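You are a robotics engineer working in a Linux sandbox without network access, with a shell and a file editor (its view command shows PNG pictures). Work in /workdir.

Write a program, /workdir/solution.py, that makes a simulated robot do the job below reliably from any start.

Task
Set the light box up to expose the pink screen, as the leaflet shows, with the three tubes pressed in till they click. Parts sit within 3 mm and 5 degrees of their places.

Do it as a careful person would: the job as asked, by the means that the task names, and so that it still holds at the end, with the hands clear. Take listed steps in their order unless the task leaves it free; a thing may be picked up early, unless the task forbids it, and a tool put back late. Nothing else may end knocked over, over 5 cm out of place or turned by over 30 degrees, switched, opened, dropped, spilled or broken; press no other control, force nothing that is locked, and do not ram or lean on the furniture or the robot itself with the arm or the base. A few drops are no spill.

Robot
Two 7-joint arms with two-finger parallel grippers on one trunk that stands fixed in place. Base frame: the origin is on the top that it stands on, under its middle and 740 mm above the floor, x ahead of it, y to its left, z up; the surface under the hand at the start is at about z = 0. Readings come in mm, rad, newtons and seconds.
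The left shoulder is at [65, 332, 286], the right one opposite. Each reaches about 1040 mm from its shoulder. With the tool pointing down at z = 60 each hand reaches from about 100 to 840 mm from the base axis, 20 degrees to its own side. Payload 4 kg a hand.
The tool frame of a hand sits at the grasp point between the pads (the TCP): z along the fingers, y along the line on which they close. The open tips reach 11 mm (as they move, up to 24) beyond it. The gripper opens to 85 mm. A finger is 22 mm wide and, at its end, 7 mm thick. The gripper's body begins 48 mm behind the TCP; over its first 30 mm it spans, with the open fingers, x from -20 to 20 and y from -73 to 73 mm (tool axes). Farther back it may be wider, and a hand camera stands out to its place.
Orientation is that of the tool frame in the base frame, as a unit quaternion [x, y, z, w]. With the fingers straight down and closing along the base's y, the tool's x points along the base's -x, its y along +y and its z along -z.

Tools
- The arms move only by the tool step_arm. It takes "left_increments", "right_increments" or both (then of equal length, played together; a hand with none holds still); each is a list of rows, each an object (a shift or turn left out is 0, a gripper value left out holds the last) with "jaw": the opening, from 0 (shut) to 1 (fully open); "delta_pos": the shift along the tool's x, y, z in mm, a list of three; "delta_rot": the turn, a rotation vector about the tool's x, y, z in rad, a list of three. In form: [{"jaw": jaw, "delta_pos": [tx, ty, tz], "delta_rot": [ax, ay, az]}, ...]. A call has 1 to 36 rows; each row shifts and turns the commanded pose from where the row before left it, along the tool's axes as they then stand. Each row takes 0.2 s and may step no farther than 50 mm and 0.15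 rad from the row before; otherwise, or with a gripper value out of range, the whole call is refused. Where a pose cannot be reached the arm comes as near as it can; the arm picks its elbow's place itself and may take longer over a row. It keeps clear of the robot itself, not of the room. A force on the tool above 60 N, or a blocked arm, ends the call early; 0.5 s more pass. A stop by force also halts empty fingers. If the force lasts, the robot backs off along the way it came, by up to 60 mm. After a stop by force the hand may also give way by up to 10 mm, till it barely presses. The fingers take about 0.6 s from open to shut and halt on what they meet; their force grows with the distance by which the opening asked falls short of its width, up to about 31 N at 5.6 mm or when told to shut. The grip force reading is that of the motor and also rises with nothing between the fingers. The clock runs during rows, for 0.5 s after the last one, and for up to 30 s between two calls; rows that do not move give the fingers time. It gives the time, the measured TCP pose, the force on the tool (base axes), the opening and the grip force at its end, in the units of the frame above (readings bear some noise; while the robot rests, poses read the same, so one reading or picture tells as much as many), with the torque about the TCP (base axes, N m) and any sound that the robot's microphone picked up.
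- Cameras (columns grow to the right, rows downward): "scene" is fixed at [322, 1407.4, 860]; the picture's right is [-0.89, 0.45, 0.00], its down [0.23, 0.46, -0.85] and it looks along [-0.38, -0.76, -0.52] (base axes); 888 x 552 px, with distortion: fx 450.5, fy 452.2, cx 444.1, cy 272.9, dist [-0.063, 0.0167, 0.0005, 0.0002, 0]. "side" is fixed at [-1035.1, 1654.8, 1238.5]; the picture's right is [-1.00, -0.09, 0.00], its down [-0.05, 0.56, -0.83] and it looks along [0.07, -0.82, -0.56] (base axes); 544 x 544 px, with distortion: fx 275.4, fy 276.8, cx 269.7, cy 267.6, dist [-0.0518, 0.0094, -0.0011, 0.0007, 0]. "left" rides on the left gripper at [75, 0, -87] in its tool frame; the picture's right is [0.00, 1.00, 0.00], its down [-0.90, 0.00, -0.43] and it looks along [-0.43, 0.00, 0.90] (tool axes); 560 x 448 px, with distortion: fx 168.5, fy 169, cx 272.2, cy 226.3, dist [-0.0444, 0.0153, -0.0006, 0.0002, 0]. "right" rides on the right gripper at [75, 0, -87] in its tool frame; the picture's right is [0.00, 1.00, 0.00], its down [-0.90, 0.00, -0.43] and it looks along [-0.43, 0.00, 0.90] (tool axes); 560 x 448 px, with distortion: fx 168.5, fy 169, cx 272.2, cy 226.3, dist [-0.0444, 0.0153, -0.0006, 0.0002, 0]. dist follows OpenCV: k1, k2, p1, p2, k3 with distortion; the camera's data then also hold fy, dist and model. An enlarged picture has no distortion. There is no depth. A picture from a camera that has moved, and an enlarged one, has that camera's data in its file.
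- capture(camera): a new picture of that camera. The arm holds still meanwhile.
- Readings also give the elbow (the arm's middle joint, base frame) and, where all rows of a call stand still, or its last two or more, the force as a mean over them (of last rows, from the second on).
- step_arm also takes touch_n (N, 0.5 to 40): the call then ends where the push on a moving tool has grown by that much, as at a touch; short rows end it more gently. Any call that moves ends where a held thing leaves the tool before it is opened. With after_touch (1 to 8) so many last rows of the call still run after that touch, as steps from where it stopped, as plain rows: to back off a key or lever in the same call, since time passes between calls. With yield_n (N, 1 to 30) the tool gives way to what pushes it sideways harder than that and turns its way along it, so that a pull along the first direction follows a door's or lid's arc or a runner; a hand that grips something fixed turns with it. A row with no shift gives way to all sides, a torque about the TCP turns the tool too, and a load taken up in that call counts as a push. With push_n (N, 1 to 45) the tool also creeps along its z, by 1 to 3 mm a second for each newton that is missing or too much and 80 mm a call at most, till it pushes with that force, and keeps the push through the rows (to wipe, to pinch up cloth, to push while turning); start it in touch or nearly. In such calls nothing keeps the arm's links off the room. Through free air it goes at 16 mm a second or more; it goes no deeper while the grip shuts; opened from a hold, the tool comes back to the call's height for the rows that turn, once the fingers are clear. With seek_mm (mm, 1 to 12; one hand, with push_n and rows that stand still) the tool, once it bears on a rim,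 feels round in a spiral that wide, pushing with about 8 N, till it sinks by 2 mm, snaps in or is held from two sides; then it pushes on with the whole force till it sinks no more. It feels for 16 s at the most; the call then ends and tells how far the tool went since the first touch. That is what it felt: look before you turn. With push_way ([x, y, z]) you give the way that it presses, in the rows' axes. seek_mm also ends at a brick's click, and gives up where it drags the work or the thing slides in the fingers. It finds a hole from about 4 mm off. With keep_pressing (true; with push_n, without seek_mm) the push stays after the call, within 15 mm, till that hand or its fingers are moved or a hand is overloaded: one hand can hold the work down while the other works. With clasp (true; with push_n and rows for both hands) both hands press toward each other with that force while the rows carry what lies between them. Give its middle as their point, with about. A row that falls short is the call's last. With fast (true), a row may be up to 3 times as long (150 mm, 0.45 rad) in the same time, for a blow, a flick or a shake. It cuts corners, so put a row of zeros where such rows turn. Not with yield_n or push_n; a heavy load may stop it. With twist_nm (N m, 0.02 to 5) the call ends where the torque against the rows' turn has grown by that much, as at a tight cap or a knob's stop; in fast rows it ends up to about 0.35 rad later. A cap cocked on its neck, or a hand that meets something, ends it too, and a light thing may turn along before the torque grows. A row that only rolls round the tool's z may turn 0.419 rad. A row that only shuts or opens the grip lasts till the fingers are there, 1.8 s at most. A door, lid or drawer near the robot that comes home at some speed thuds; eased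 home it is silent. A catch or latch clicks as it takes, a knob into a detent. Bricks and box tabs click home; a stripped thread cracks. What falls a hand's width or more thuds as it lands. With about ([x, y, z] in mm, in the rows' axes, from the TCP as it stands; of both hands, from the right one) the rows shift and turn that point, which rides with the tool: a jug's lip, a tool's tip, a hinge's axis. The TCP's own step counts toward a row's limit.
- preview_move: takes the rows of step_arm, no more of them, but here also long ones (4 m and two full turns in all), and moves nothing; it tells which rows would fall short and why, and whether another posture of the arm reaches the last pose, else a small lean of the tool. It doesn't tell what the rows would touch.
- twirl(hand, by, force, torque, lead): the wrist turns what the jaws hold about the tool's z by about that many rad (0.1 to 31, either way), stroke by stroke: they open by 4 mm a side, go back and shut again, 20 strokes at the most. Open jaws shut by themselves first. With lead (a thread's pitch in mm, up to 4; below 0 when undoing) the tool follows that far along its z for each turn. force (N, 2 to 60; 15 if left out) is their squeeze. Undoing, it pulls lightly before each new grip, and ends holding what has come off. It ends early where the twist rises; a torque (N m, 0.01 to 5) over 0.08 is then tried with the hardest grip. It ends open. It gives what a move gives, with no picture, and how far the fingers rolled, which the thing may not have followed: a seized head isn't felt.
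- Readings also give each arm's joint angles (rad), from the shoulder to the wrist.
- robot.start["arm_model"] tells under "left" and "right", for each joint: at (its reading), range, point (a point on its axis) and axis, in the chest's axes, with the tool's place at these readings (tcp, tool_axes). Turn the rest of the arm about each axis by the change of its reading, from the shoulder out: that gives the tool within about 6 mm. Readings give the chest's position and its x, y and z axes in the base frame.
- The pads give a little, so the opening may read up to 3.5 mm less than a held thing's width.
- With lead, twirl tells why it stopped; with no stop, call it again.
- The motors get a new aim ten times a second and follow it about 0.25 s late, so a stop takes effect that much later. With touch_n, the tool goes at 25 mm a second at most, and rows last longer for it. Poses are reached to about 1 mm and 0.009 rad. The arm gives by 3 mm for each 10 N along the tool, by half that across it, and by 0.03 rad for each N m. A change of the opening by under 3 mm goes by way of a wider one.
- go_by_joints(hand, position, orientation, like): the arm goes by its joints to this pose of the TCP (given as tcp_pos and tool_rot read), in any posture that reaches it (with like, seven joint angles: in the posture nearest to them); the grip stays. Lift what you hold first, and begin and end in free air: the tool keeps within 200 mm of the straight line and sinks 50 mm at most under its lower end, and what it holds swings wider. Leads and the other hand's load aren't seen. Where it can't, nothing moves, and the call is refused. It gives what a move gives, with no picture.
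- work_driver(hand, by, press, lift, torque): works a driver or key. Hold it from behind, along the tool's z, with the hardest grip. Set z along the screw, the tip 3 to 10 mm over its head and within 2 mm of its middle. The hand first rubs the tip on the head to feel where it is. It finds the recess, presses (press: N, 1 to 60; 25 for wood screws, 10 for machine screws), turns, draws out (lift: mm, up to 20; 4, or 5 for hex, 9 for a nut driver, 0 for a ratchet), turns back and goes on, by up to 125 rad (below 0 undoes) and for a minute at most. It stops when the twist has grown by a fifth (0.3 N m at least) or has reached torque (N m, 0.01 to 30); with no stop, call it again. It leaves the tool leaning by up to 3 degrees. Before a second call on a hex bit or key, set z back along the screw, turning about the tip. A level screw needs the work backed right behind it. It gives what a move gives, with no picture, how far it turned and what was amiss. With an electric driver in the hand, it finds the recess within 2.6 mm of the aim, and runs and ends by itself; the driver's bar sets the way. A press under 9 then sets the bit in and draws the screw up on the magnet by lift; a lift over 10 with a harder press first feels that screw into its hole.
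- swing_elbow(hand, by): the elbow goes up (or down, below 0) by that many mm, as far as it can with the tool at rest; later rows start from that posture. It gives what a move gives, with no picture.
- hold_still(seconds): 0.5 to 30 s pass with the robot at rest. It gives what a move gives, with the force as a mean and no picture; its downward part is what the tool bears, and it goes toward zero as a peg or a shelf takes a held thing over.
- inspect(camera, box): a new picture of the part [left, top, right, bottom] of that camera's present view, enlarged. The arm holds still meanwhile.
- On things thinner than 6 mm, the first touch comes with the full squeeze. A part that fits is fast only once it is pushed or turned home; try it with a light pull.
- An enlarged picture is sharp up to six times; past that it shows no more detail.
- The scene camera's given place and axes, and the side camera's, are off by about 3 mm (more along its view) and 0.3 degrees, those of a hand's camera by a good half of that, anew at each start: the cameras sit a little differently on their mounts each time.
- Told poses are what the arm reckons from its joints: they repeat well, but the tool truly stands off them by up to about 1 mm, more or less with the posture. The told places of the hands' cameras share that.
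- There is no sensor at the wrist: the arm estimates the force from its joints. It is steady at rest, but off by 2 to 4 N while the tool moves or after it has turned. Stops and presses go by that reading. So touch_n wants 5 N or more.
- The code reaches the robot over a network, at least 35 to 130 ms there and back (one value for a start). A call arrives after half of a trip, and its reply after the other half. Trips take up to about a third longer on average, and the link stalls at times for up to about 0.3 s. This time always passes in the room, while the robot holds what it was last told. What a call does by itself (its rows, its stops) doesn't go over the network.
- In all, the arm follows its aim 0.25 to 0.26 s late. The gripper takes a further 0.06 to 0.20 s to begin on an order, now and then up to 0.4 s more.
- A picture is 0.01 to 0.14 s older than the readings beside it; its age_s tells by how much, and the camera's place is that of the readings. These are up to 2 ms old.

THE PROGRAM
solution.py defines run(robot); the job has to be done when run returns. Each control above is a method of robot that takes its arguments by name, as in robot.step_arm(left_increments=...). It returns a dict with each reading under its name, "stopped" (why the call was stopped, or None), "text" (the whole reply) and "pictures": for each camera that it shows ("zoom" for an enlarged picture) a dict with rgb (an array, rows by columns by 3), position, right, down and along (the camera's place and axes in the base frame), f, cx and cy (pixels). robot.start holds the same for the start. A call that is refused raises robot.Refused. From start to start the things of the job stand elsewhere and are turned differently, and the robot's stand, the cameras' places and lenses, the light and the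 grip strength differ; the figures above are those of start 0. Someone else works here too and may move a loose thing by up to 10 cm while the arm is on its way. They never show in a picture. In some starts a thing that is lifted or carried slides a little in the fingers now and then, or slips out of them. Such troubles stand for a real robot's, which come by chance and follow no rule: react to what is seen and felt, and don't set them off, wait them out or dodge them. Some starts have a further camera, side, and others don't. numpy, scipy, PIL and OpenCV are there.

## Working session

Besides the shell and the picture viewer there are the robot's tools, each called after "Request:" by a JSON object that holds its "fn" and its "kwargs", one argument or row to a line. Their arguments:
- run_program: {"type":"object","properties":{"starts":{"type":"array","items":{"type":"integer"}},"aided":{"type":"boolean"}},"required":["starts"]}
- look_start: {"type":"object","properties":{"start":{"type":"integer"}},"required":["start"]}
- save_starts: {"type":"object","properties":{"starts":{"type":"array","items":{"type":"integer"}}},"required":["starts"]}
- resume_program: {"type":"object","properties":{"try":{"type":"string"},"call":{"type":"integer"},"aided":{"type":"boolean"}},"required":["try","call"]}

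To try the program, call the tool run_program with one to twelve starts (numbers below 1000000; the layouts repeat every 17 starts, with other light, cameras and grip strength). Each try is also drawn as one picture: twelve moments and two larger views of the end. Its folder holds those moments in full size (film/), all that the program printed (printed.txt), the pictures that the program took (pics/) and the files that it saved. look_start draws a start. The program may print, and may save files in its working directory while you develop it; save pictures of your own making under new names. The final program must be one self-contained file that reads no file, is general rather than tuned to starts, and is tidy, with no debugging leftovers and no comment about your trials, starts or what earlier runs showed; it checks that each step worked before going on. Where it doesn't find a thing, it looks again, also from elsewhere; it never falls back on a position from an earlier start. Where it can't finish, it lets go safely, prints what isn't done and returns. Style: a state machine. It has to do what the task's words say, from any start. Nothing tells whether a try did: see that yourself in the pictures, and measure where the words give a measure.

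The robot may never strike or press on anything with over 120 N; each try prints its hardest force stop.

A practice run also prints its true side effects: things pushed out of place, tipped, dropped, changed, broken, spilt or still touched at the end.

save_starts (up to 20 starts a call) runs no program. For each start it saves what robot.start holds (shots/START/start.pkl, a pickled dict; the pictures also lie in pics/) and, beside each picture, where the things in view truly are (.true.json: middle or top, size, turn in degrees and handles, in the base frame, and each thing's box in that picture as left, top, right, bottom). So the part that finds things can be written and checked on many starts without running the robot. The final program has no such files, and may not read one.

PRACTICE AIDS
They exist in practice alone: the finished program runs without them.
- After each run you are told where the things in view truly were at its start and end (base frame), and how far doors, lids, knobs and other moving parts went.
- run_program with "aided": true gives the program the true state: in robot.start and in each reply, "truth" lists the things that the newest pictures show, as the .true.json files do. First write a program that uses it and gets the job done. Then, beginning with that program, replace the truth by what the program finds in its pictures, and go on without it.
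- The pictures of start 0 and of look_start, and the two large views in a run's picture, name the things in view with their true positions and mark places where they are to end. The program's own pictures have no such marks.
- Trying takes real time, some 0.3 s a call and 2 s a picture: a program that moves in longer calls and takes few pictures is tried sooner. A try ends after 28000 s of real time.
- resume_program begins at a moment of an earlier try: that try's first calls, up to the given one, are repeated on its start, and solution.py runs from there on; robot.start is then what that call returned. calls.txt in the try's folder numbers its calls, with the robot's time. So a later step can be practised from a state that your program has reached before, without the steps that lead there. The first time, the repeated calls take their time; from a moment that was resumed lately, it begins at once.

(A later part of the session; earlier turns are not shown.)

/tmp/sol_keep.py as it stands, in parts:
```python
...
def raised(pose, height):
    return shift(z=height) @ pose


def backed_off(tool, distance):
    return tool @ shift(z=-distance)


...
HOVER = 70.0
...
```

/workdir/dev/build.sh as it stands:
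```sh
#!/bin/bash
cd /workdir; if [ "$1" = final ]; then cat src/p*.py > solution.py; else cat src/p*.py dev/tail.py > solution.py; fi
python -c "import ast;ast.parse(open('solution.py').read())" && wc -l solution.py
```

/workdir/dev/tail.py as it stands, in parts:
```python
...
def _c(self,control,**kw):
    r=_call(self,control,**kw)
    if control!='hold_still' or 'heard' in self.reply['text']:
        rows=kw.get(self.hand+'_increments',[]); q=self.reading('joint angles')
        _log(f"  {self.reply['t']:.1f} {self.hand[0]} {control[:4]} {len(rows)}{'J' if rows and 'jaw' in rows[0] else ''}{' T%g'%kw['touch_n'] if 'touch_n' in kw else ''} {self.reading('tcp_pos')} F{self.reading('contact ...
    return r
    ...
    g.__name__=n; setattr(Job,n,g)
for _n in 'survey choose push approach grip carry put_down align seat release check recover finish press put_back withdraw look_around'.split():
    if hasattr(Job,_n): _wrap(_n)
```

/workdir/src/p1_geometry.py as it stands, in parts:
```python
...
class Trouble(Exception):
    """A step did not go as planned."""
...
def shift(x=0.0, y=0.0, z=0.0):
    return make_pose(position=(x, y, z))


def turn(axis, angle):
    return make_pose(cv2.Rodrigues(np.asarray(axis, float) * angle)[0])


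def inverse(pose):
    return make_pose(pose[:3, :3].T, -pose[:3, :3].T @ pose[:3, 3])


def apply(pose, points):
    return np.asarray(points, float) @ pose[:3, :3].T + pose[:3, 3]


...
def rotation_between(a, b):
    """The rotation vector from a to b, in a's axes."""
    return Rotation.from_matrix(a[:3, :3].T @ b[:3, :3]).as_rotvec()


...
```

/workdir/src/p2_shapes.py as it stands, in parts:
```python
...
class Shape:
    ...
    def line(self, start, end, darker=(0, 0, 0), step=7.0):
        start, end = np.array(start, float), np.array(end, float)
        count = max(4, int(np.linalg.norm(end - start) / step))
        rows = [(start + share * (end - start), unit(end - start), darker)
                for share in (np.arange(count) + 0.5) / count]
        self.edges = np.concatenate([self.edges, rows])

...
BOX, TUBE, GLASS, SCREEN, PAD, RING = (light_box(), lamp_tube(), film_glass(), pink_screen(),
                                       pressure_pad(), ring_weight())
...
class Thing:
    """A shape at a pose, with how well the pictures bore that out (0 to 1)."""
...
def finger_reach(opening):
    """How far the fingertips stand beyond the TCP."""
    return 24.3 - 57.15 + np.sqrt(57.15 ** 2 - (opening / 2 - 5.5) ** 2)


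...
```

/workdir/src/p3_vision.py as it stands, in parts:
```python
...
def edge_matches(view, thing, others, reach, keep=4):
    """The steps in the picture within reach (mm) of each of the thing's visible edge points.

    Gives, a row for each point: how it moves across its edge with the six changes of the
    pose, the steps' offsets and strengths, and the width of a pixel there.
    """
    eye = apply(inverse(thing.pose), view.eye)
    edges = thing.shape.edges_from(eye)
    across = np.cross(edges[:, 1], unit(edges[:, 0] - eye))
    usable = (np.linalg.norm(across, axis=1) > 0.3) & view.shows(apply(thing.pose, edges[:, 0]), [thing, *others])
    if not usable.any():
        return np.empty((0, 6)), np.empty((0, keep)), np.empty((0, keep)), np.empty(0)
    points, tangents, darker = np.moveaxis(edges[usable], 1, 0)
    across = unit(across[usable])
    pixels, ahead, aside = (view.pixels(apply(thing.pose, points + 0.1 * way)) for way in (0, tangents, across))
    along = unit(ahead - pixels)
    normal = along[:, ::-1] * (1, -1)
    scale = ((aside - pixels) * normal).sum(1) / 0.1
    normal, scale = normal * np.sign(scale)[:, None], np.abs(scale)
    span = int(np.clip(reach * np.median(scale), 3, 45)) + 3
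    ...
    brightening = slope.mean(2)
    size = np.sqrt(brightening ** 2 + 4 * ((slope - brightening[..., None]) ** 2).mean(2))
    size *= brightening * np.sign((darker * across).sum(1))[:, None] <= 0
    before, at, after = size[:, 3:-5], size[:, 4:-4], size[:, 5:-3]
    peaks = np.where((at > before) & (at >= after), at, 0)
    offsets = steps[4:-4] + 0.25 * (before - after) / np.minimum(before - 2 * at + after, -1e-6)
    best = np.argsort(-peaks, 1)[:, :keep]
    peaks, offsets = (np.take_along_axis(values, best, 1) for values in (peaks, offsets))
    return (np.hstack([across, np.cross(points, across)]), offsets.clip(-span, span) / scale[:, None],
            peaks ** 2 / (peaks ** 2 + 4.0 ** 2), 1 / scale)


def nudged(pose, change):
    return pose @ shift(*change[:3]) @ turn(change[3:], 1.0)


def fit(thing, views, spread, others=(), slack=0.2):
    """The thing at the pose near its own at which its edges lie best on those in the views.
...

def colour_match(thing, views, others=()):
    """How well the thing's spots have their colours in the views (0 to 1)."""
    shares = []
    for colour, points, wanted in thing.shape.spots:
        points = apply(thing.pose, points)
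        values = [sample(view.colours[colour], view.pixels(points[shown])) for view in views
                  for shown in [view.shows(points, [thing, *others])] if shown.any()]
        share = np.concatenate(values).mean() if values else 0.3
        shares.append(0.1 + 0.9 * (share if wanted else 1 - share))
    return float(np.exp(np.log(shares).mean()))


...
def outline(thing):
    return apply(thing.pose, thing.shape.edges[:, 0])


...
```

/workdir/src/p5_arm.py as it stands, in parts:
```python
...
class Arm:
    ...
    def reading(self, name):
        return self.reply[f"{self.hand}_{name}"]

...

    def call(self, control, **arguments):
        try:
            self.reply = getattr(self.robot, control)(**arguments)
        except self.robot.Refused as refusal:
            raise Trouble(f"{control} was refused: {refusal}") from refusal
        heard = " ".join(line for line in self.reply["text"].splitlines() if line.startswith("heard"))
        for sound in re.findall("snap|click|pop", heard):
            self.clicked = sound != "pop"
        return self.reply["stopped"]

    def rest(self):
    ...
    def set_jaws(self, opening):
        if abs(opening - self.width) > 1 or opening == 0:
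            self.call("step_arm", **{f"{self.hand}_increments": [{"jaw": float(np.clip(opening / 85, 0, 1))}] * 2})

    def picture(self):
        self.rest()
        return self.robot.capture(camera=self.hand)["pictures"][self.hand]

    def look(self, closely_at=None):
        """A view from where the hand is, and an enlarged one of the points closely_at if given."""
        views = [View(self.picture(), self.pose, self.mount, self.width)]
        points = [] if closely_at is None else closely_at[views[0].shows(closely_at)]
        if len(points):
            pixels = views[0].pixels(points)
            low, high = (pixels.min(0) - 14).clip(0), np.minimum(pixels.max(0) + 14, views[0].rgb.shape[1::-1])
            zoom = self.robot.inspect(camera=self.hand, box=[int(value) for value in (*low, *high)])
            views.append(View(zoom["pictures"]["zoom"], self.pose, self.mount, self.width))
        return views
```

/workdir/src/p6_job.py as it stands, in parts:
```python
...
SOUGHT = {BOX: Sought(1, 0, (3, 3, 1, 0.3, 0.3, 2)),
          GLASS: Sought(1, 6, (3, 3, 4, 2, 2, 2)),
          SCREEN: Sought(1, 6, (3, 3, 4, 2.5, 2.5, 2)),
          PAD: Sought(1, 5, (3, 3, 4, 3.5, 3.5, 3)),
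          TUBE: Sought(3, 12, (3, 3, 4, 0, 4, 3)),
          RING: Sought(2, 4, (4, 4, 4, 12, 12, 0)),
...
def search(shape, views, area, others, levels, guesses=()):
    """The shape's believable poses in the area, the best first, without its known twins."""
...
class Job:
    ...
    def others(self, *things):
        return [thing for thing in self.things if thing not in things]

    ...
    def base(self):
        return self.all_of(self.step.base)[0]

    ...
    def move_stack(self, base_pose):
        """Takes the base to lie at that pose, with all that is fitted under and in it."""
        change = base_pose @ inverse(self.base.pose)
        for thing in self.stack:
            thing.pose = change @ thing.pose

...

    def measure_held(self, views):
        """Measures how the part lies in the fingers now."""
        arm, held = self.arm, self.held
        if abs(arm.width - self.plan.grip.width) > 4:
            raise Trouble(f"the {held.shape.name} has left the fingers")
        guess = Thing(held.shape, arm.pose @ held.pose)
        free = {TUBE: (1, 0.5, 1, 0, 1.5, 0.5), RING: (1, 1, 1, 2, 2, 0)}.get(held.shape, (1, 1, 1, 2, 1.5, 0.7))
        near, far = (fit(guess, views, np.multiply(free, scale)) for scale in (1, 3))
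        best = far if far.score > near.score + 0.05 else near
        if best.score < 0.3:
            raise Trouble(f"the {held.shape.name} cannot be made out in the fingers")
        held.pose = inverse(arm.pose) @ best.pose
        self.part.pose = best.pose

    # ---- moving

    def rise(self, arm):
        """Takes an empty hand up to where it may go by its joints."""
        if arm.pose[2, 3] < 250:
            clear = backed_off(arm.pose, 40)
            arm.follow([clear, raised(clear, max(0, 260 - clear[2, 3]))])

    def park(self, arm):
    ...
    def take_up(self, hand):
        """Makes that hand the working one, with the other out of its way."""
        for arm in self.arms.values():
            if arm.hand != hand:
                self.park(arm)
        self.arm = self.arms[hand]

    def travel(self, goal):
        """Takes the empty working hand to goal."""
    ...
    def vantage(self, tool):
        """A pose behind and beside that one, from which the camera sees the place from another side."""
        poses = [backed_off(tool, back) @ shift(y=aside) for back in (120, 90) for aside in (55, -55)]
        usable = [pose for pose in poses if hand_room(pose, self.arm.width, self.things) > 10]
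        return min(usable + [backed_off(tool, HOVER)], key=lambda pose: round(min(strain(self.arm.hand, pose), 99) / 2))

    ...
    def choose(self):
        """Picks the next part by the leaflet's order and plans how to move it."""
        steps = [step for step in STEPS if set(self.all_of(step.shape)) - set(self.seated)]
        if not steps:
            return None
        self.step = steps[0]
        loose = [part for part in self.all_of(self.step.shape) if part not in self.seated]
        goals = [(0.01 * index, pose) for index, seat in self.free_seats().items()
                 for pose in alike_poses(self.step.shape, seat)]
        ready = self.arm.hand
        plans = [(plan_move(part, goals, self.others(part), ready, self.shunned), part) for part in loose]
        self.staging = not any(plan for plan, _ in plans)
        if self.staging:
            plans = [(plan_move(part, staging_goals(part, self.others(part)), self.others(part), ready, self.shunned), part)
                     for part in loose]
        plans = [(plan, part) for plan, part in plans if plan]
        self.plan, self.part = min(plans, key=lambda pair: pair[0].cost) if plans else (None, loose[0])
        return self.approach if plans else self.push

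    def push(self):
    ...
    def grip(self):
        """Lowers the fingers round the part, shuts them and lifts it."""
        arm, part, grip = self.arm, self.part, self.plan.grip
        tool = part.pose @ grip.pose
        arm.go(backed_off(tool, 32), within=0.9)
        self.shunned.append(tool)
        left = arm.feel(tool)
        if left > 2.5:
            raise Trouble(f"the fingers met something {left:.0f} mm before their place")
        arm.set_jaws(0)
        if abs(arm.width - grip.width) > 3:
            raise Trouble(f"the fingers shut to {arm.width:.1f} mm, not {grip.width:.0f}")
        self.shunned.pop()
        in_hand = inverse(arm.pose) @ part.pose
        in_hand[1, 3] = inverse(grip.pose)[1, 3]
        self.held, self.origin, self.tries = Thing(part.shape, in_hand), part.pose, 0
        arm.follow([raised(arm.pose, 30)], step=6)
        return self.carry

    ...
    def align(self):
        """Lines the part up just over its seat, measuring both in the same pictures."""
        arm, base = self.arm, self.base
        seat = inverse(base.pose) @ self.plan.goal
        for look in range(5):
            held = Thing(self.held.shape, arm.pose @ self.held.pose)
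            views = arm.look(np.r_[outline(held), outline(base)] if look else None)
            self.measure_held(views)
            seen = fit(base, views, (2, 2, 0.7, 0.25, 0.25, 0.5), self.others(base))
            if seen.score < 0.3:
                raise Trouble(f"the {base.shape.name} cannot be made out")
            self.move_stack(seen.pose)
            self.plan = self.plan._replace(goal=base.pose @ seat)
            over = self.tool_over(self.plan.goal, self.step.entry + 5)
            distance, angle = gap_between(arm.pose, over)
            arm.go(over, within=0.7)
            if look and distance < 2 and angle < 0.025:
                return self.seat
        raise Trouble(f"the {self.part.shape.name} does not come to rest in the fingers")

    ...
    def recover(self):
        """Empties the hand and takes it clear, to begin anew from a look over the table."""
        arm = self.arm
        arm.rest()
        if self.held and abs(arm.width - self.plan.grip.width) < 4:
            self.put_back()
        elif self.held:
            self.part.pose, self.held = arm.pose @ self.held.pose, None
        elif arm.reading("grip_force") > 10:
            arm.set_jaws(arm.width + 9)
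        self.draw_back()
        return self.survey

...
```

View /tmp/show.png

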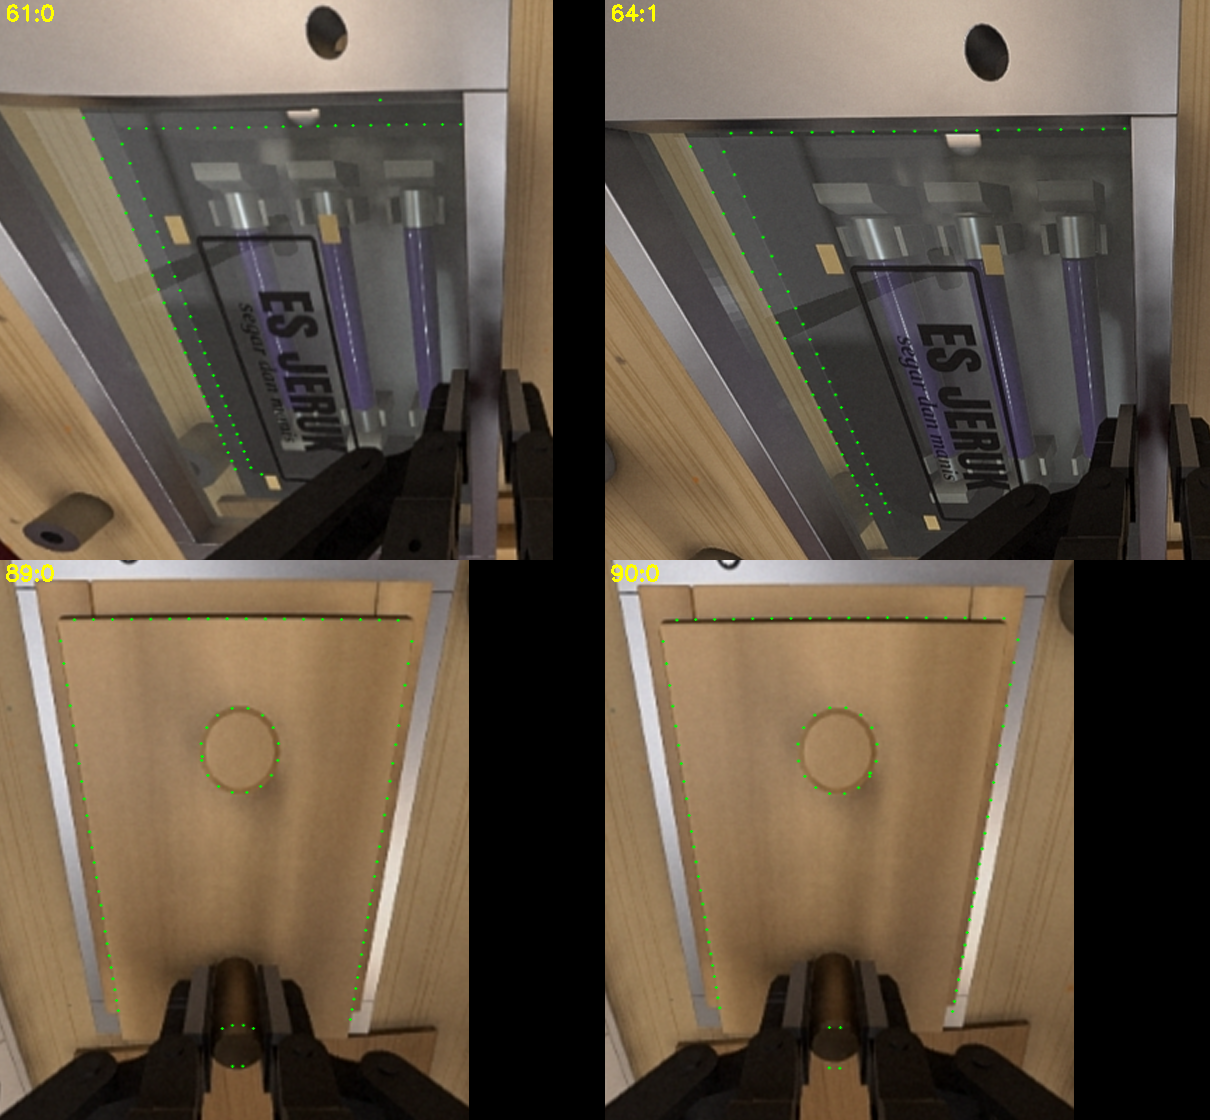

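```bash
cd /workdir && python - <<'E'
p='src/p3_vision.py'; s=open(p).read()
a=s.index("def nudged("); b=s.index("def colour_match(")
s=s[:a]+'''def fit(thing, views, spread, others=(), slack=0.2, pivot=np.eye(4)):
    """The thing at the pose near its own at which its edges lie best on those in the views.

    spread holds the expected errors of the pose (3 in mm, 3 in degrees) along and about the axes
    of pivot, a frame given in the thing's own; slack (mm) is how far the views may disagree.
    The score is the share of edge points found.
    """
    spread = np.r_[spread[:3], np.radians(spread[3:])] + 1e-4
    lever = np.abs(apply(inverse(pivot), thing.shape.edges[:, 0])).max()
    reach = 2 * np.hypot(spread[:3].max(), 0.7 * lever * spread[3:].max())
    pose, score = thing.pose, 0.0
    for reach, tries in ((reach, 40), (reach / 3, 8), (0, 1)):
        found = [edge_matches(view, Thing(thing.shape, pose), others, reach + 2 * slack) for view in views]
        points, across, offsets, strength, pixel = (np.concatenate(parts) for parts in zip(*found))
        if len(points) < 15:
            return Thing(thing.shape, thing.pose, 0.0)
        across = across @ pivot[:3, :3]
        motion = np.hstack([across, np.cross(apply(inverse(pivot), points), across)])
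        now, first = pose @ pivot, thing.pose @ pivot
        drift = np.r_[apply(inverse(now), first[:3, 3]), rotation_between(now, first)]
        changes = np.random.default_rng(0).normal(size=(tries, 6)) * spread * (1 if tries > 8 else 0.3)
        changes[0] = 0
        noise = np.hypot(0.5 * pixel, slack)
        for blur in reach / 5 * 0.7 ** np.arange(10):
            width = np.hypot(noise, blur)
            misses = offsets - (changes @ motion.T)[..., None]
            likely = strength * np.exp(-0.5 * (misses / width[:, None]) ** 2)
            weights = 0.25 * likely / (likely.sum(2, keepdims=True) + 0.15) / noise[:, None] ** 2
            normal = (motion.T * weights.sum(2)[:, None]) @ motion + np.diag(spread ** -2)
            pull = (weights * offsets).sum(2) @ motion + drift / spread ** 2
            changes = np.linalg.solve(normal, pull[..., None])[..., 0]
        merit = 0.25 * np.log(likely.max(2) + 0.15).sum(1) - 0.5 * (((changes - drift) / spread) ** 2).sum(1)
        best = merit.argmax()
        pose = now @ shift(*changes[best, :3]) @ turn(changes[best, 3:], 1.0) @ inverse(pivot)
        score = likely[best].max(1).mean()
    return Thing(thing.shape, pose, score)


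'''+s[b:]
s=s.replace('''    Gives, a row for each point: how it moves across its edge with the six changes of the
    pose, the steps' offsets and strengths, and the width of a pixel there.''','''    Gives, a row for each: the point, the way across its edge, the steps' offsets that way,
    their strengths, and the width of a pixel there.''')
s=s.replace("return np.empty((0, 6)), np.empty((0, keep))","return np.empty((0, 3)), np.empty((0, 3)), np.empty((0, keep))")
s=s.replace('''    return (np.hstack([across, np.cross(points, across)]), offsets.clip(-span, span) / scale[:, None],
            peaks ** 2 / (peaks ** 2 + 4.0 ** 2), 1 / scale)''','''    return points, across, offsets.clip(-span, span) / scale[:, None], peaks ** 2 / (peaks ** 2 + 4.0 ** 2), 1 / scale''')
open(p,'w').write(s)

p='src/p5_arm.py'; s=open(p).read()
s=s.replace('''    def call(self, control, **arguments):
        try:
            self.reply = getattr(self.robot, control)(**arguments)
        except self.robot.Refused as refusal:
            raise Trouble(f"{control} was refused: {refusal}") from refusal
        heard = " ".join(line for line in self.reply["text"].splitlines() if line.startswith("heard"))
        for sound in re.findall("snap|click|pop", heard):
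            self.clicked = sound != "pop"
        return self.reply["stopped"]
''','''    def ask(self, control, **arguments):
        """The reply of one of the robot's controls, with note taken of the sounds in it."""
        try:
            reply = getattr(self.robot, control)(**arguments)
        except self.robot.Refused as refusal:
            raise Trouble(f"{control} was refused: {refusal}") from refusal
        heard = " ".join(line for line in reply["text"].splitlines() if line.startswith("heard"))
        for sound in re.findall("snap|click|pop", heard):
            self.clicked = sound != "pop"
        return reply

    def call(self, control, **arguments):
        """Runs a control that gives readings; tells why it was stopped, if it was."""
        self.reply = self.ask(control, **arguments)
        return self.reply["stopped"]
''')
s=s.replace('self.robot.capture(camera=self.hand)','self.ask("capture", camera=self.hand)').replace('self.robot.inspect(camera=self.hand,','self.ask("inspect", camera=self.hand,')
open(p,'w').write(s)

p='src/p6_job.py'; s=open(p).read()
a=s.index("    def measure_held("); b=s.index("    # ---- moving")
s=s[:a]+'''    def holds_part(self):
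        return self.held is not None and -5 < self.arm.width - self.plan.grip.width < 3

    def measure_held(self, views):
        """Measures how the part lies in the fingers now: it can slide and turn between their pads."""
        arm, held = self.arm, self.held
        if not self.holds_part():
            raise Trouble(f"the {held.shape.name} has left the fingers")
        guess = Thing(held.shape, arm.pose @ held.pose)
        pivot = inverse(held.pose) @ shift(z=finger_reach(arm.width) - 6)
        sag, swivel = {GLASS: (1.2, 0.3), SCREEN: (0.7, 0.3), PAD: (0.4, 1.0)}.get(held.shape, (0.4, 0.4))
        steady = fit(guess, views, (1, 0.4, 1, sag, 1.5, swivel), pivot=pivot)
        slid = fit(guess, views, (4, 0.4, 4, sag, 6, swivel * (4 if held.shape is PAD else 1)), pivot=pivot)
        best = slid if slid.score > steady.score + 0.05 else steady
        if best.score < 0.3:
            raise Trouble(f"the {held.shape.name} cannot be made out in the fingers")
        held.pose = inverse(arm.pose) @ best.pose
        self.part.pose = best.pose

'''+s[b:]
s=s.replace("        if abs(arm.width - grip.width) > 3:\n","        if not -5 < arm.width - grip.width < 3:\n")
s=s.replace("        if self.held and abs(arm.width - self.plan.grip.width) < 4:\n","        if self.holds_part():\n")
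s=s.replace('''        return self.approach if plans else self.push
''','''        if not plans:
            return self.push
        return self.sight_pins if self.part.shape is GLASS else self.approach

    def sight_pins(self):
        """Measures the box with the hand that is to bring the glass, which will hide it."""
        box, plan = self.base, self.plan
        self.take_up(plan.hand)
        self.arm.set_jaws(85)
        tool, views = plan.goal @ plan.grip.pose, []
        for pose in (self.vantage(raised(tool, 30)), backed_off(tool, HOVER)):
            self.travel(pose)
            views += self.arm.look(outline(box))
        ways = [fit(Thing(BOX, box.pose @ turn(Z, yaw)), views, SOUGHT[BOX].spread, self.others(box)) for yaw in (0, np.pi)]
        if max(way.score for way in ways) < 0.35:
            raise Trouble("the light box cannot be made out")
        if ways[1].score > ways[0].score:
            box.pose = ways[1].pose
            self.setbacks += 1
            return self.choose
        self.plan = plan._replace(goal=ways[0].pose @ inverse(box.pose) @ plan.goal)
        self.move_stack(ways[0].pose)
        return self.approach
''')
s=s.replace('''            seen = fit(base, views, (2, 2, 0.7, 0.25, 0.25, 0.5), self.others(base))
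            if seen.score < 0.3:
                raise Trouble(f"the {base.shape.name} cannot be made out")
            self.move_stack(seen.pose)
''','''            seen = fit(base, views, (2, 2, 0.7, 0.25, 0.25, 0.5), self.others(base))
            if seen.score < 0.3:
                raise Trouble(f"the {base.shape.name} cannot be made out")
            if self.part.shape is not GLASS:
                self.move_stack(seen.pose)
''')
open(p,'w').write(s)

p='dev/tail.py'; s=open(p).read()
s=s.replace("put_back withdraw","sight_pins withdraw").replace("q7={q[6]:.1f}\"","q7={q[6]:.1f} e{self.reading('elbow')[2]:.0f}\"")
s=s.replace(""".replace('the force on the tool changed by as much as was asked; the commanded pose now lies on the row','TOUCH')""","")
s=s.replace("(r or '')[:150]","('TOUCH' if 'as much as was asked' in (r or '') else (r or '')[:200])")
open(p,'w').write(s)
E
cat > dev/sum.py <<'E'
"""sum.py RUN : one-line digests of each start's log"""
import sys,glob,re
for d in sorted(glob.glob(f'/workdir/runs/{sys.argv[1]}_start*'),key=lambda d:int(d.split('start')[-1])):
    L=open(d+'/log.txt').read().splitlines(); out=[]
    e=min([int(m) for l in L for m in re.findall(r' e(\d+)',l)] or [0])
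    F=max([max(abs(float(x)) for x in m.split(',')) for l in L for m in re.findall(r'F\[([^\]]*)\]',l)] or [0])
    st=[l.split()[1] for l in L if l.startswith('==')]
    print(d.split('/')[-1],f'elbow>={e} F<={F}',{k:st.count(k) for k in ('survey','choose','push','put_down','align','press')},L[-1].split()[0])
    for i,l in enumerate(L):
        if 'TROUBLE' in l or 'stopped' in l or ('heard' in l and not re.search('heard: (snap|pop)$',l)): print('    ',i+1,l.strip()[:200])
E
dev/build.sh
```

```text
1511 solution.py
```

Request:
{"fn": "run_program", "kwargs": {
  "starts": [1,2,3,4,5,6]
}}

```text
start 1: the program ran to its end; ended at 1145 s after 499 calls; force stops 0; side effects: none; picture: runs/017_start1/film.png
truly, at the start (base frame, mm): framed film glass middle [437.0, 342.0, 17.0], turned 97.0 degrees; coated screen middle [429.0, -204.0, 21.0], turned -87.0 degrees; pressure pad middle [142.0, -185.0, 40.0], turned -147.0 degrees; ring weight middle [193.0, -316.0, 20.0], turned -14.0 degrees; ring weight middle [313.0, -343.0, 21.0], turned -37.0 degrees; lamp tube middle [217.0, 265.0, 17.0], turned -24.0 degrees; lamp tube middle [148.0, 137.0, 8.0], turned 114.0 degrees; lamp tube middle [157.0, 400.0, 13.0], turned 1.0 degrees; light box middle [361.0, 65.0, 33.0], turned -90.0 degrees; light box leaflet middle [652.0, 47.0, 133.0], turned -90.0 degrees; yellow towel middle [618.0, -311.0, 26.0], its own corners [[628.0, -323.0, 3.0], [631.0, -421.0, 28.0], [616.0, -394.0, 52.0], [680.0, -198.0, 10.0]], 21% lying open; pad board middle [354.0, -208.0, 5.0], turned -87.0 degrees; tube board middle [354.0, 368.0, 12.0], turned -88.0 degrees
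truly, at the end (base frame, mm): framed film glass middle [437.0, 342.0, 17.0], turned 97.0 degrees; coated screen middle [429.0, -204.0, 21.0], turned -87.0 degrees; pressure pad middle [142.0, -185.0, 40.0], turned -147.0 degrees; ring weight middle [193.0, -316.0, 20.0], turned -14.0 degrees; ring weight middle [313.0, -343.0, 21.0], turned -37.0 degrees; lamp tube middle [405.0, 65.0, 30.0], turned 90.0 degrees; lamp tube middle [361.0, 65.0, 30.0], turned 90.0 degrees; lamp tube middle [157.0, 400.0, 13.0], turned -11.0 degrees; white tray middle [98.0, -630.0, 18.0], turned -90.0 degrees; folded blue t-shirt middle [130.0, 795.0, 31.0], turned -89.0 degrees; folded blue t-shirt middle [140.0, 799.0, 10.0], turned -91.0 degrees; blue t-shirt middle [380.0, 682.0, 36.0], its own corners (two of the hem, then the upper outer ends) [[301.0, 683.0, 2.0], [373.0, 693.0, 2.0], [427.0, 590.0, 1.0], [325.0, 765.0, 1.0]], the middle of its top edge [463.0, 669.0, 5.0], 19% lying open; folded green shorts middle [367.0, -620.0, 24.0], turned -89.0 degrees; folded green shorts middle [359.0, -623.0, 8.0], turned -91.0 degrees
the tube is in place
the tube is in place
carry: no way to carry the tube
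put_back: no way to carry the tube
carry: no way to carry the tube
put_back: no way to carry the tube
carry: no way to carry the tube
put_back: no way to carry the tube
carry: no way to carry the tube
put_back: no way to carry the tube
carry: no way to carry the tube
put_back: no way to carry the tube
approach: the right hand fell 121 mm and 0 degrees short
approach: the right hand fell 123 mm and 0 degrees short
approach: the right hand fell 125 mm and 0 degrees short
approach: the right hand fell 120 mm and 0 degrees short
approach: the right hand fell 102 mm and 0 degrees short
not done: tube, film glass, screen, pad, ring, ring

start 2: the program ran to its end; ended at 1078 s after 570 calls; force stops 0; side effects: none; picture: runs/017_start2/film.png
truly, at the start (base frame, mm): framed film glass middle [433.0, 153.0, 17.0], turned -91.0 degrees; coated screen middle [437.0, -420.0, 21.0], turned -90.0 degrees; pressure pad middle [154.0, -166.0, 34.0], turned 71.0 degrees; ring weight middle [248.0, -359.0, 23.0], turned 96.0 degrees; ring weight middle [199.0, -446.0, 21.0], turned -25.0 degrees; lamp tube middle [135.0, 157.0, 8.0], turned 142.0 degrees; lamp tube middle [179.0, -13.0, 8.0], turned -36.0 degrees; lamp tube middle [317.0, 155.0, 23.0], turned -91.0 degrees; light box leaflet middle [652.0, -129.0, 133.0], turned -90.0 degrees; pad board middle [362.0, -420.0, 5.0], turned -90.0 degrees; yellow towel middle [618.0, -511.0, 26.0], its own corners [[628.0, -523.0, 3.0], [631.0, -621.0, 28.0], [616.0, -594.0, 52.0], [680.0, -398.0, 10.0]], 21% lying open; light box middle [361.0, -135.0, 33.0], turned -90.0 degrees; tube board middle [368.0, 154.0, 12.0], turned -91.0 degrees; folded green shorts middle [367.0, -820.0, 24.0], turned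 -89.0 degrees; folded green shorts middle [359.0, -823.0, 8.0], turned -91.0 degrees; green shorts middle [622.0, -791.0, 33.0], its own corners (two of the hem, then the upper outer ends) [[571.0, -778.0, 1.0], [581.0, -898.0, 1.0], [691.0, -920.0, 4.0], [713.0, -773.0, 4.0]], the middle of its top edge [641.0, -869.0, 2.0], 17% lying open
truly, at the end (base frame, mm): framed film glass middle [361.0, -135.0, 60.0], turned -90.0 degrees; coated screen middle [362.0, -135.0, 69.0], turned -90.0 degrees; pressure pad middle [154.0, -166.0, 34.0], turned 71.0 degrees; ring weight middle [248.0, -359.0, 23.0], turned 96.0 degrees; ring weight middle [199.0, -446.0, 21.0], turned -25.0 degrees; lamp tube middle [317.0, -135.0, 30.0], turned -90.0 degrees; lamp tube middle [361.0, -135.0, 30.0], turned -90.0 degrees; lamp tube middle [405.0, -135.0, 30.0], turned -90.0 degrees; folded blue t-shirt middle [130.0, 595.0, 31.0], turned -89.0 degrees; folded blue t-shirt middle [140.0, 599.0, 10.0], turned -91.0 degrees; white tray middle [98.0, -830.0, 18.0], turned -90.0 degrees; folded green shorts middle [367.0, -820.0, 24.0], turned -89.0 degrees; blue t-shirt middle [380.0, 482.0, 36.0], its own corners (two of the hem, then the upper outer ends) [[301.0, 483.0, 2.0], [373.0, 493.0, 2.0], [428.0, 390.0, 1.0], [325.0, 565.0, 1.0]], the middle of its top edge [463.0, 469.0, 5.0], 19% lying open; folded green shorts middle [359.0, -823.0, 8.0], turned -91.0 degrees; pad board middle [362.0, -420.0, 5.0], turned -90.0 degrees
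the tube is in place
the tube is in place
the tube is in place
the film glass is in place
the screen is in place
approach: the pad is not in sight
approach: the pad is not in sight
approach: the pad is not in sight
approach: the pad is not in sight
approach: the pad is not in sight
approach: the pad is not in sight
approach: the pad is not in sight
approach: the pad is not in sight
approach: the pad is not in sight
approach: the pad is not in sight
not done: pad, ring, ring

start 3: the program ran to its end; ended at 647 s after 414 calls; force stops 0; side effects: none; picture: runs/017_start3/film.png
truly, at the start (base frame, mm): framed film glass middle [431.0, 380.0, 17.0], turned -90.0 degrees; coated screen middle [436.0, -226.0, 21.0], turned -90.0 degrees; pressure pad middle [271.0, -181.0, 43.0], turned -90.0 degrees; ring weight middle [154.0, -105.0, 14.0], turned -64.0 degrees; ring weight middle [74.0, -119.0, 14.0], turned -26.0 degrees; lamp tube middle [197.0, 290.0, 15.0], turned -163.0 degrees; lamp tube middle [155.0, 69.0, 8.0], turned 140.0 degrees; lamp tube middle [147.0, 375.0, 8.0], turned -81.0 degrees; tube board middle [366.0, 380.0, 12.0], turned -90.0 degrees; light box leaflet middle [641.0, 64.0, 133.0], turned -90.0 degrees; light box middle [361.0, 65.0, 33.0], turned -90.0 degrees; pad board middle [361.0, -225.0, 5.0], turned -90.0 degrees; yellow towel middle [618.0, -311.0, 26.0], its own corners [[628.0, -323.0, 3.0], [631.0, -422.0, 28.0], [616.0, -395.0, 52.0], [680.0, -198.0, 10.0]], 21% lying open
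truly, at the end (base frame, mm): framed film glass middle [361.0, 65.0, 60.0], turned -90.0 degrees; coated screen middle [361.0, 66.0, 69.0], turned 90.0 degrees; pressure pad middle [362.0, 67.0, 92.0], turned 90.0 degrees; ring weight middle [361.0, 29.0, 100.0], turned -38.0 degrees; ring weight middle [362.0, 106.0, 100.0], turned -113.0 degrees; lamp tube middle [317.0, 65.0, 30.0], turned 90.0 degrees; white tray middle [98.0, -630.0, 18.0], turned -90.0 degrees; folded blue t-shirt middle [130.0, 795.0, 31.0], turned -89.0 degrees; folded blue t-shirt middle [140.0, 799.0, 10.0], turned -91.0 degrees; folded green shorts middle [367.0, -620.0, 24.0], turned -89.0 degrees; blue t-shirt middle [380.0, 682.0, 36.0], its own corners (two of the hem, then the upper outer ends) [[301.0, 682.0, 2.0], [373.0, 693.0, 2.0], [428.0, 590.0, 1.0], [326.0, 765.0, 1.0]], the middle of its top edge [463.0, 669.0, 5.0], 19% lying open; folded green shorts middle [359.0, -623.0, 8.0], turned -91.0 degrees
the tube is in place
the tube is in place
seat: the tube cannot be made out in the fingers
the tube is in place
the film glass is in place
the screen is in place
the pad is in place
the ring is in place
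the ring is in place
the light box is set up

start 4: the program ran to its end; ended at 766 s after 464 calls; force stops 0; side effects: none; picture: runs/017_start4/film.png
truly, at the start (base frame, mm): framed film glass middle [444.0, 368.0, 17.0], turned -90.0 degrees; coated screen middle [461.0, -264.0, 21.0], turned -3.0 degrees; pressure pad middle [177.0, -119.0, 40.0], turned 174.0 degrees; ring weight middle [74.0, -249.0, 14.0], turned 89.0 degrees; ring weight middle [294.0, -274.0, 23.0], turned 75.0 degrees; lamp tube middle [245.0, 370.0, 23.0], turned -90.0 degrees; lamp tube middle [171.0, 371.0, 8.0], turned -76.0 degrees; lamp tube middle [234.0, 110.0, 8.0], turned 104.0 degrees; tube board middle [379.0, 369.0, 12.0], turned -90.0 degrees; light box middle [361.0, 65.0, 33.0], turned -90.0 degrees; pad board middle [371.0, -205.0, 5.0], turned -92.0 degrees; blue t-shirt middle [380.0, 682.0, 36.0], its own corners (two of the hem, then the upper outer ends) [[301.0, 683.0, 2.0], [373.0, 693.0, 2.0], [427.0, 590.0, 1.0], [325.0, 765.0, 1.0]], the middle of its top edge [463.0, 669.0, 5.0], 19% lying open; light box leaflet middle [648.0, 70.0, 133.0], turned -90.0 degrees
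truly, at the end (base frame, mm): framed film glass middle [360.0, 65.0, 60.0], turned -90.0 degrees; coated screen middle [360.0, 64.0, 69.0], turned 89.0 degrees; pressure pad middle [360.0, 64.0, 92.0], turned 90.0 degrees; ring weight middle [359.0, 25.0, 100.0], turned -122.0 degrees; ring weight middle [360.0, 101.0, 100.0], turned -102.0 degrees; lamp tube middle [361.0, 66.0, 31.0], turned -90.0 degrees; lamp tube middle [317.0, 65.0, 30.0], turned 90.0 degrees; white tray middle [98.0, -630.0, 18.0], turned -90.0 degrees; folded blue t-shirt middle [130.0, 795.0, 31.0], turned -89.0 degrees; folded blue t-shirt middle [140.0, 799.0, 10.0], turned -91.0 degrees; blue t-shirt middle [380.0, 682.0, 36.0], its own corners (two of the hem, then the upper outer ends) [[301.0, 683.0, 2.0], [373.0, 693.0, 2.0], [427.0, 590.0, 1.0], [325.0, 765.0, 1.0]], the middle of its top edge [463.0, 669.0, 5.0], 19% lying open; folded green shorts middle [367.0, -620.0, 24.0], turned -89.0 degrees; folded green shorts middle [359.0, -623.0, 8.0], turned -91.0 degrees
the tube is in place
the tube is in place
carry: stopped in row 6 (right hand): the held thing left the tool; the commanded pose is now the measured one
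the tube is in place
the film glass is in place
carry: stopped in row 9 (right hand): the held thing left the tool; the commanded pose is now the measured one
the screen is in place
the pad is in place
the ring is in place
the ring is in place
the light box is set up

start 5: the program ran to its end; ended at 568 s after 390 calls; force stops 0; side effects: none; picture: runs/017_start5/film.png
truly, at the start (base frame, mm): framed film glass middle [434.0, 303.0, 17.0], turned -88.0 degrees; coated screen middle [453.0, -331.0, 21.0], turned -90.0 degrees; pressure pad middle [231.0, -296.0, 43.0], turned -151.0 degrees; ring weight middle [219.0, -92.0, 14.0], turned 45.0 degrees; ring weight middle [263.0, -421.0, 23.0], turned -123.0 degrees; lamp tube middle [190.0, 264.0, 8.0], turned -90.0 degrees; lamp tube middle [277.0, 297.0, 23.0], turned -88.0 degrees; lamp tube middle [145.0, 82.0, 8.0], turned 156.0 degrees; light box middle [361.0, -35.0, 33.0], turned -90.0 degrees; light box leaflet middle [648.0, -30.0, 133.0], turned -90.0 degrees; pad board middle [378.0, -330.0, 5.0], turned -90.0 degrees; tube board middle [369.0, 300.0, 12.0], turned -88.0 degrees; yellow towel middle [618.0, -411.0, 26.0], its own corners [[628.0, -423.0, 3.0], [631.0, -521.0, 28.0], [616.0, -494.0, 52.0], [680.0, -298.0, 10.0]], 21% lying open
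truly, at the end (base frame, mm): framed film glass middle [361.0, -34.0, 60.0], turned -90.0 degrees; coated screen middle [362.0, -35.0, 69.0], turned 90.0 degrees; pressure pad middle [361.0, -35.0, 92.0], turned -90.0 degrees; ring weight middle [362.0, 4.0, 100.0], turned 135.0 degrees; ring weight middle [362.0, -73.0, 100.0], turned -33.0 degrees; lamp tube middle [317.0, -35.0, 30.0], turned 90.0 degrees; lamp tube middle [405.0, -35.0, 30.0], turned 90.0 degrees; lamp tube middle [361.0, -35.0, 30.0], turned 90.0 degrees; folded blue t-shirt middle [130.0, 695.0, 31.0], turned -89.0 degrees; folded blue t-shirt middle [140.0, 699.0, 10.0], turned -91.0 degrees; white tray middle [98.0, -730.0, 18.0], turned -90.0 degrees; folded green shorts middle [367.0, -720.0, 24.0], turned -89.0 degrees; blue t-shirt middle [380.0, 582.0, 36.0], its own corners (two of the hem, then the upper outer ends) [[301.0, 583.0, 2.0], [373.0, 593.0, 2.0], [427.0, 490.0, 1.0], [325.0, 665.0, 1.0]], the middle of its top edge [463.0, 569.0, 5.0], 19% lying open; folded green shorts middle [359.0, -723.0, 8.0], turned -91.0 degrees
the tube is in place
the tube is in place
the tube is in place
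the film glass is in place
seat: the screen stopped short of its seat
the screen is in place
the pad is in place
the ring is in place
the ring is in place
the light box is set up

start 6: the program ran to its end; ended at 888 s after 328 calls; force stops 0; side effects: none; picture: runs/017_start6/film.png
truly, at the start (base frame, mm): framed film glass middle [432.0, 519.0, 17.0], turned 3.0 degrees; coated screen middle [387.0, -95.0, 21.0], turned 142.0 degrees; pressure pad middle [146.0, -75.0, 40.0], turned 117.0 degrees; ring weight middle [214.0, -235.0, 23.0], turned -142.0 degrees; ring weight middle [284.0, -254.0, 21.0], turned -117.0 degrees; lamp tube middle [189.0, 192.0, 8.0], turned 85.0 degrees; lamp tube middle [142.0, 535.0, 14.0], turned -44.0 degrees; lamp tube middle [485.0, 216.0, 8.0], turned -80.0 degrees; light box leaflet middle [635.0, 184.0, 133.0], turned -91.0 degrees; light box middle [361.0, 165.0, 33.0], turned -90.0 degrees; tube board middle [323.0, 488.0, 12.0], turned -96.0 degrees; pad board middle [343.0, -125.0, 5.0], turned -93.0 degrees; yellow towel middle [618.0, -211.0, 26.0], its own corners [[628.0, -223.0, 3.0], [631.0, -322.0, 28.0], [616.0, -295.0, 52.0], [680.0, -98.0, 10.0]], 21% lying open; blue t-shirt middle [380.0, 782.0, 36.0], its own corners (two of the hem, then the upper outer ends) [[301.0, 782.0, 2.0], [373.0, 793.0, 2.0], [428.0, 690.0, 1.0], [326.0, 865.0, 1.0]], the middle of its top edge [463.0, 769.0, 5.0], 19% lying open
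truly, at the end (base frame, mm): framed film glass middle [432.0, 519.0, 17.0], turned 3.0 degrees; coated screen middle [387.0, -95.0, 21.0], turned 142.0 degrees; pressure pad middle [146.0, -75.0, 40.0], turned 117.0 degrees; ring weight middle [214.0, -235.0, 23.0], turned -142.0 degrees; ring weight middle [284.0, -254.0, 21.0], turned -117.0 degrees; lamp tube middle [189.0, 192.0, 8.0], turned 85.0 degrees; lamp tube middle [142.0, 535.0, 14.0], turned -44.0 degrees; lamp tube middle [485.0, 216.0, 8.0], turned -80.0 degrees; white tray middle [98.0, -530.0, 18.0], turned -90.0 degrees; folded blue t-shirt middle [130.0, 895.0, 31.0], turned -89.0 degrees; folded green shorts middle [367.0, -520.0, 24.0], turned -89.0 degrees; blue t-shirt middle [380.0, 782.0, 36.0], its own corners (two of the hem, then the upper outer ends) [[301.0, 782.0, 2.0], [373.0, 793.0, 2.0], [428.0, 690.0, 1.0], [326.0, 865.0, 1.0]], the middle of its top edge [463.0, 769.0, 5.0], 19% lying open; tube board middle [323.0, 488.0, 12.0], turned -96.0 degrees; folded blue t-shirt middle [140.0, 899.0, 10.0], turned -91.0 degrees; folded green shorts middle [359.0, -523.0, 8.0], turned -91.0 degrees
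approach: the right hand fell 165 mm and 12 degrees short
approach: the right hand fell 167 mm and 12 degrees short
approach: the right hand fell 160 mm and 11 degrees short
approach: the right hand fell 164 mm and 12 degrees short
approach: the right hand fell 159 mm and 11 degrees short
approach: the right hand fell 163 mm and 12 degrees short
approach: the right hand fell 165 mm and 12 degrees short
approach: the right hand fell 162 mm and 12 degrees short
approach: the right hand fell 166 mm and 12 degrees short
approach: the right hand fell 166 mm and 12 degrees short
not done: tube, tube, tube, film glass, screen, pad, ring, ring
```

```bash
cd /workdir; python dev/sum.py 017 | cut -c1-210 | awk '!s[substr($0,10,60)]++' | head -60
```

```text
017_start1 elbow>=377 F<=14.9 {'survey': 10, 'choose': 12, 'push': 0, 'put_down': 0, 'align': 2, 'press': 2} 1144.9
     143 !! TROUBLE no way to carry the tube
     375 !! TROUBLE the right hand fell 121 mm and 0 degrees short
     406 !! TROUBLE the right hand fell 123 mm and 0 degrees short
     437 !! TROUBLE the right hand fell 125 mm and 0 degrees short
     468 !! TROUBLE the right hand fell 120 mm and 0 degrees short
     499 !! TROUBLE the right hand fell 102 mm and 0 degrees short
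017_start2 elbow>=489 F<=11.1 {'survey': 10, 'choose': 15, 'push': 0, 'put_down': 0, 'align': 5, 'press': 3} 1078.3
     291 !! TROUBLE the pad is not in sight
017_start3 elbow>=465 F<=13.8 {'survey': 2, 'choose': 10, 'push': 0, 'put_down': 0, 'align': 9, 'press': 3} 646.9
     166 !! TROUBLE the tube cannot be made out in the fingers
017_start4 elbow>=411 F<=11.2 {'survey': 3, 'choose': 13, 'push': 0, 'put_down': 0, 'align': 8, 'press': 2} 766.0
     141 216.0 r step 21 [192.8, 339.6, 113.6] F[0.5, 1.2, -1.4] w0.0 q3=-0.3 q7=0.5 e501 stopped in row 6 (right hand): the held thing left the tool; the commanded pose is now the measured one heard: thud
     142 !! TROUBLE stopped in row 6 (right hand): the held thing left the tool; the commanded pose is now the measured one
     311 477.1 r step 22 [447.8, -215.3, 125.1] F[0.5, 1.1, -2.3] w0.0 q3=-0.6 q7=-0.3 e649 stopped in row 9 (right hand): the held thing left the tool; the commanded pose is now the measured one
     312 !! TROUBLE stopped in row 9 (right hand): the held thing left the tool; the commanded pose is now the measured one
017_start5 elbow>=444 F<=13.2 {'survey': 1, 'choose': 11, 'push': 0, 'put_down': 0, 'align': 9, 'press': 2} 567.8
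017_start6 elbow>=593 F<=46.0 {'survey': 10, 'choose': 10, 'push': 0, 'put_down': 0, 'align': 0, 'press': 0} 887.6
     28 !! TROUBLE the right hand fell 165 mm and 12 degrees short
     59 !! TROUBLE the right hand fell 167 mm and 12 degrees short
     90 !! TROUBLE the right hand fell 160 mm and 11 degrees short
     121 !! TROUBLE the right hand fell 164 mm and 12 degrees short
     152 !! TROUBLE the right hand fell 159 mm and 11 degrees short
     183 !! TROUBLE the right hand fell 163 mm and 12 degrees short
     214 !! TROUBLE the right hand fell 165 mm and 12 degrees short
     245 !! TROUBLE the right hand fell 162 mm and 12 degrees short
     276 !! TROUBLE the right hand fell 166 mm and 12 degrees short
```

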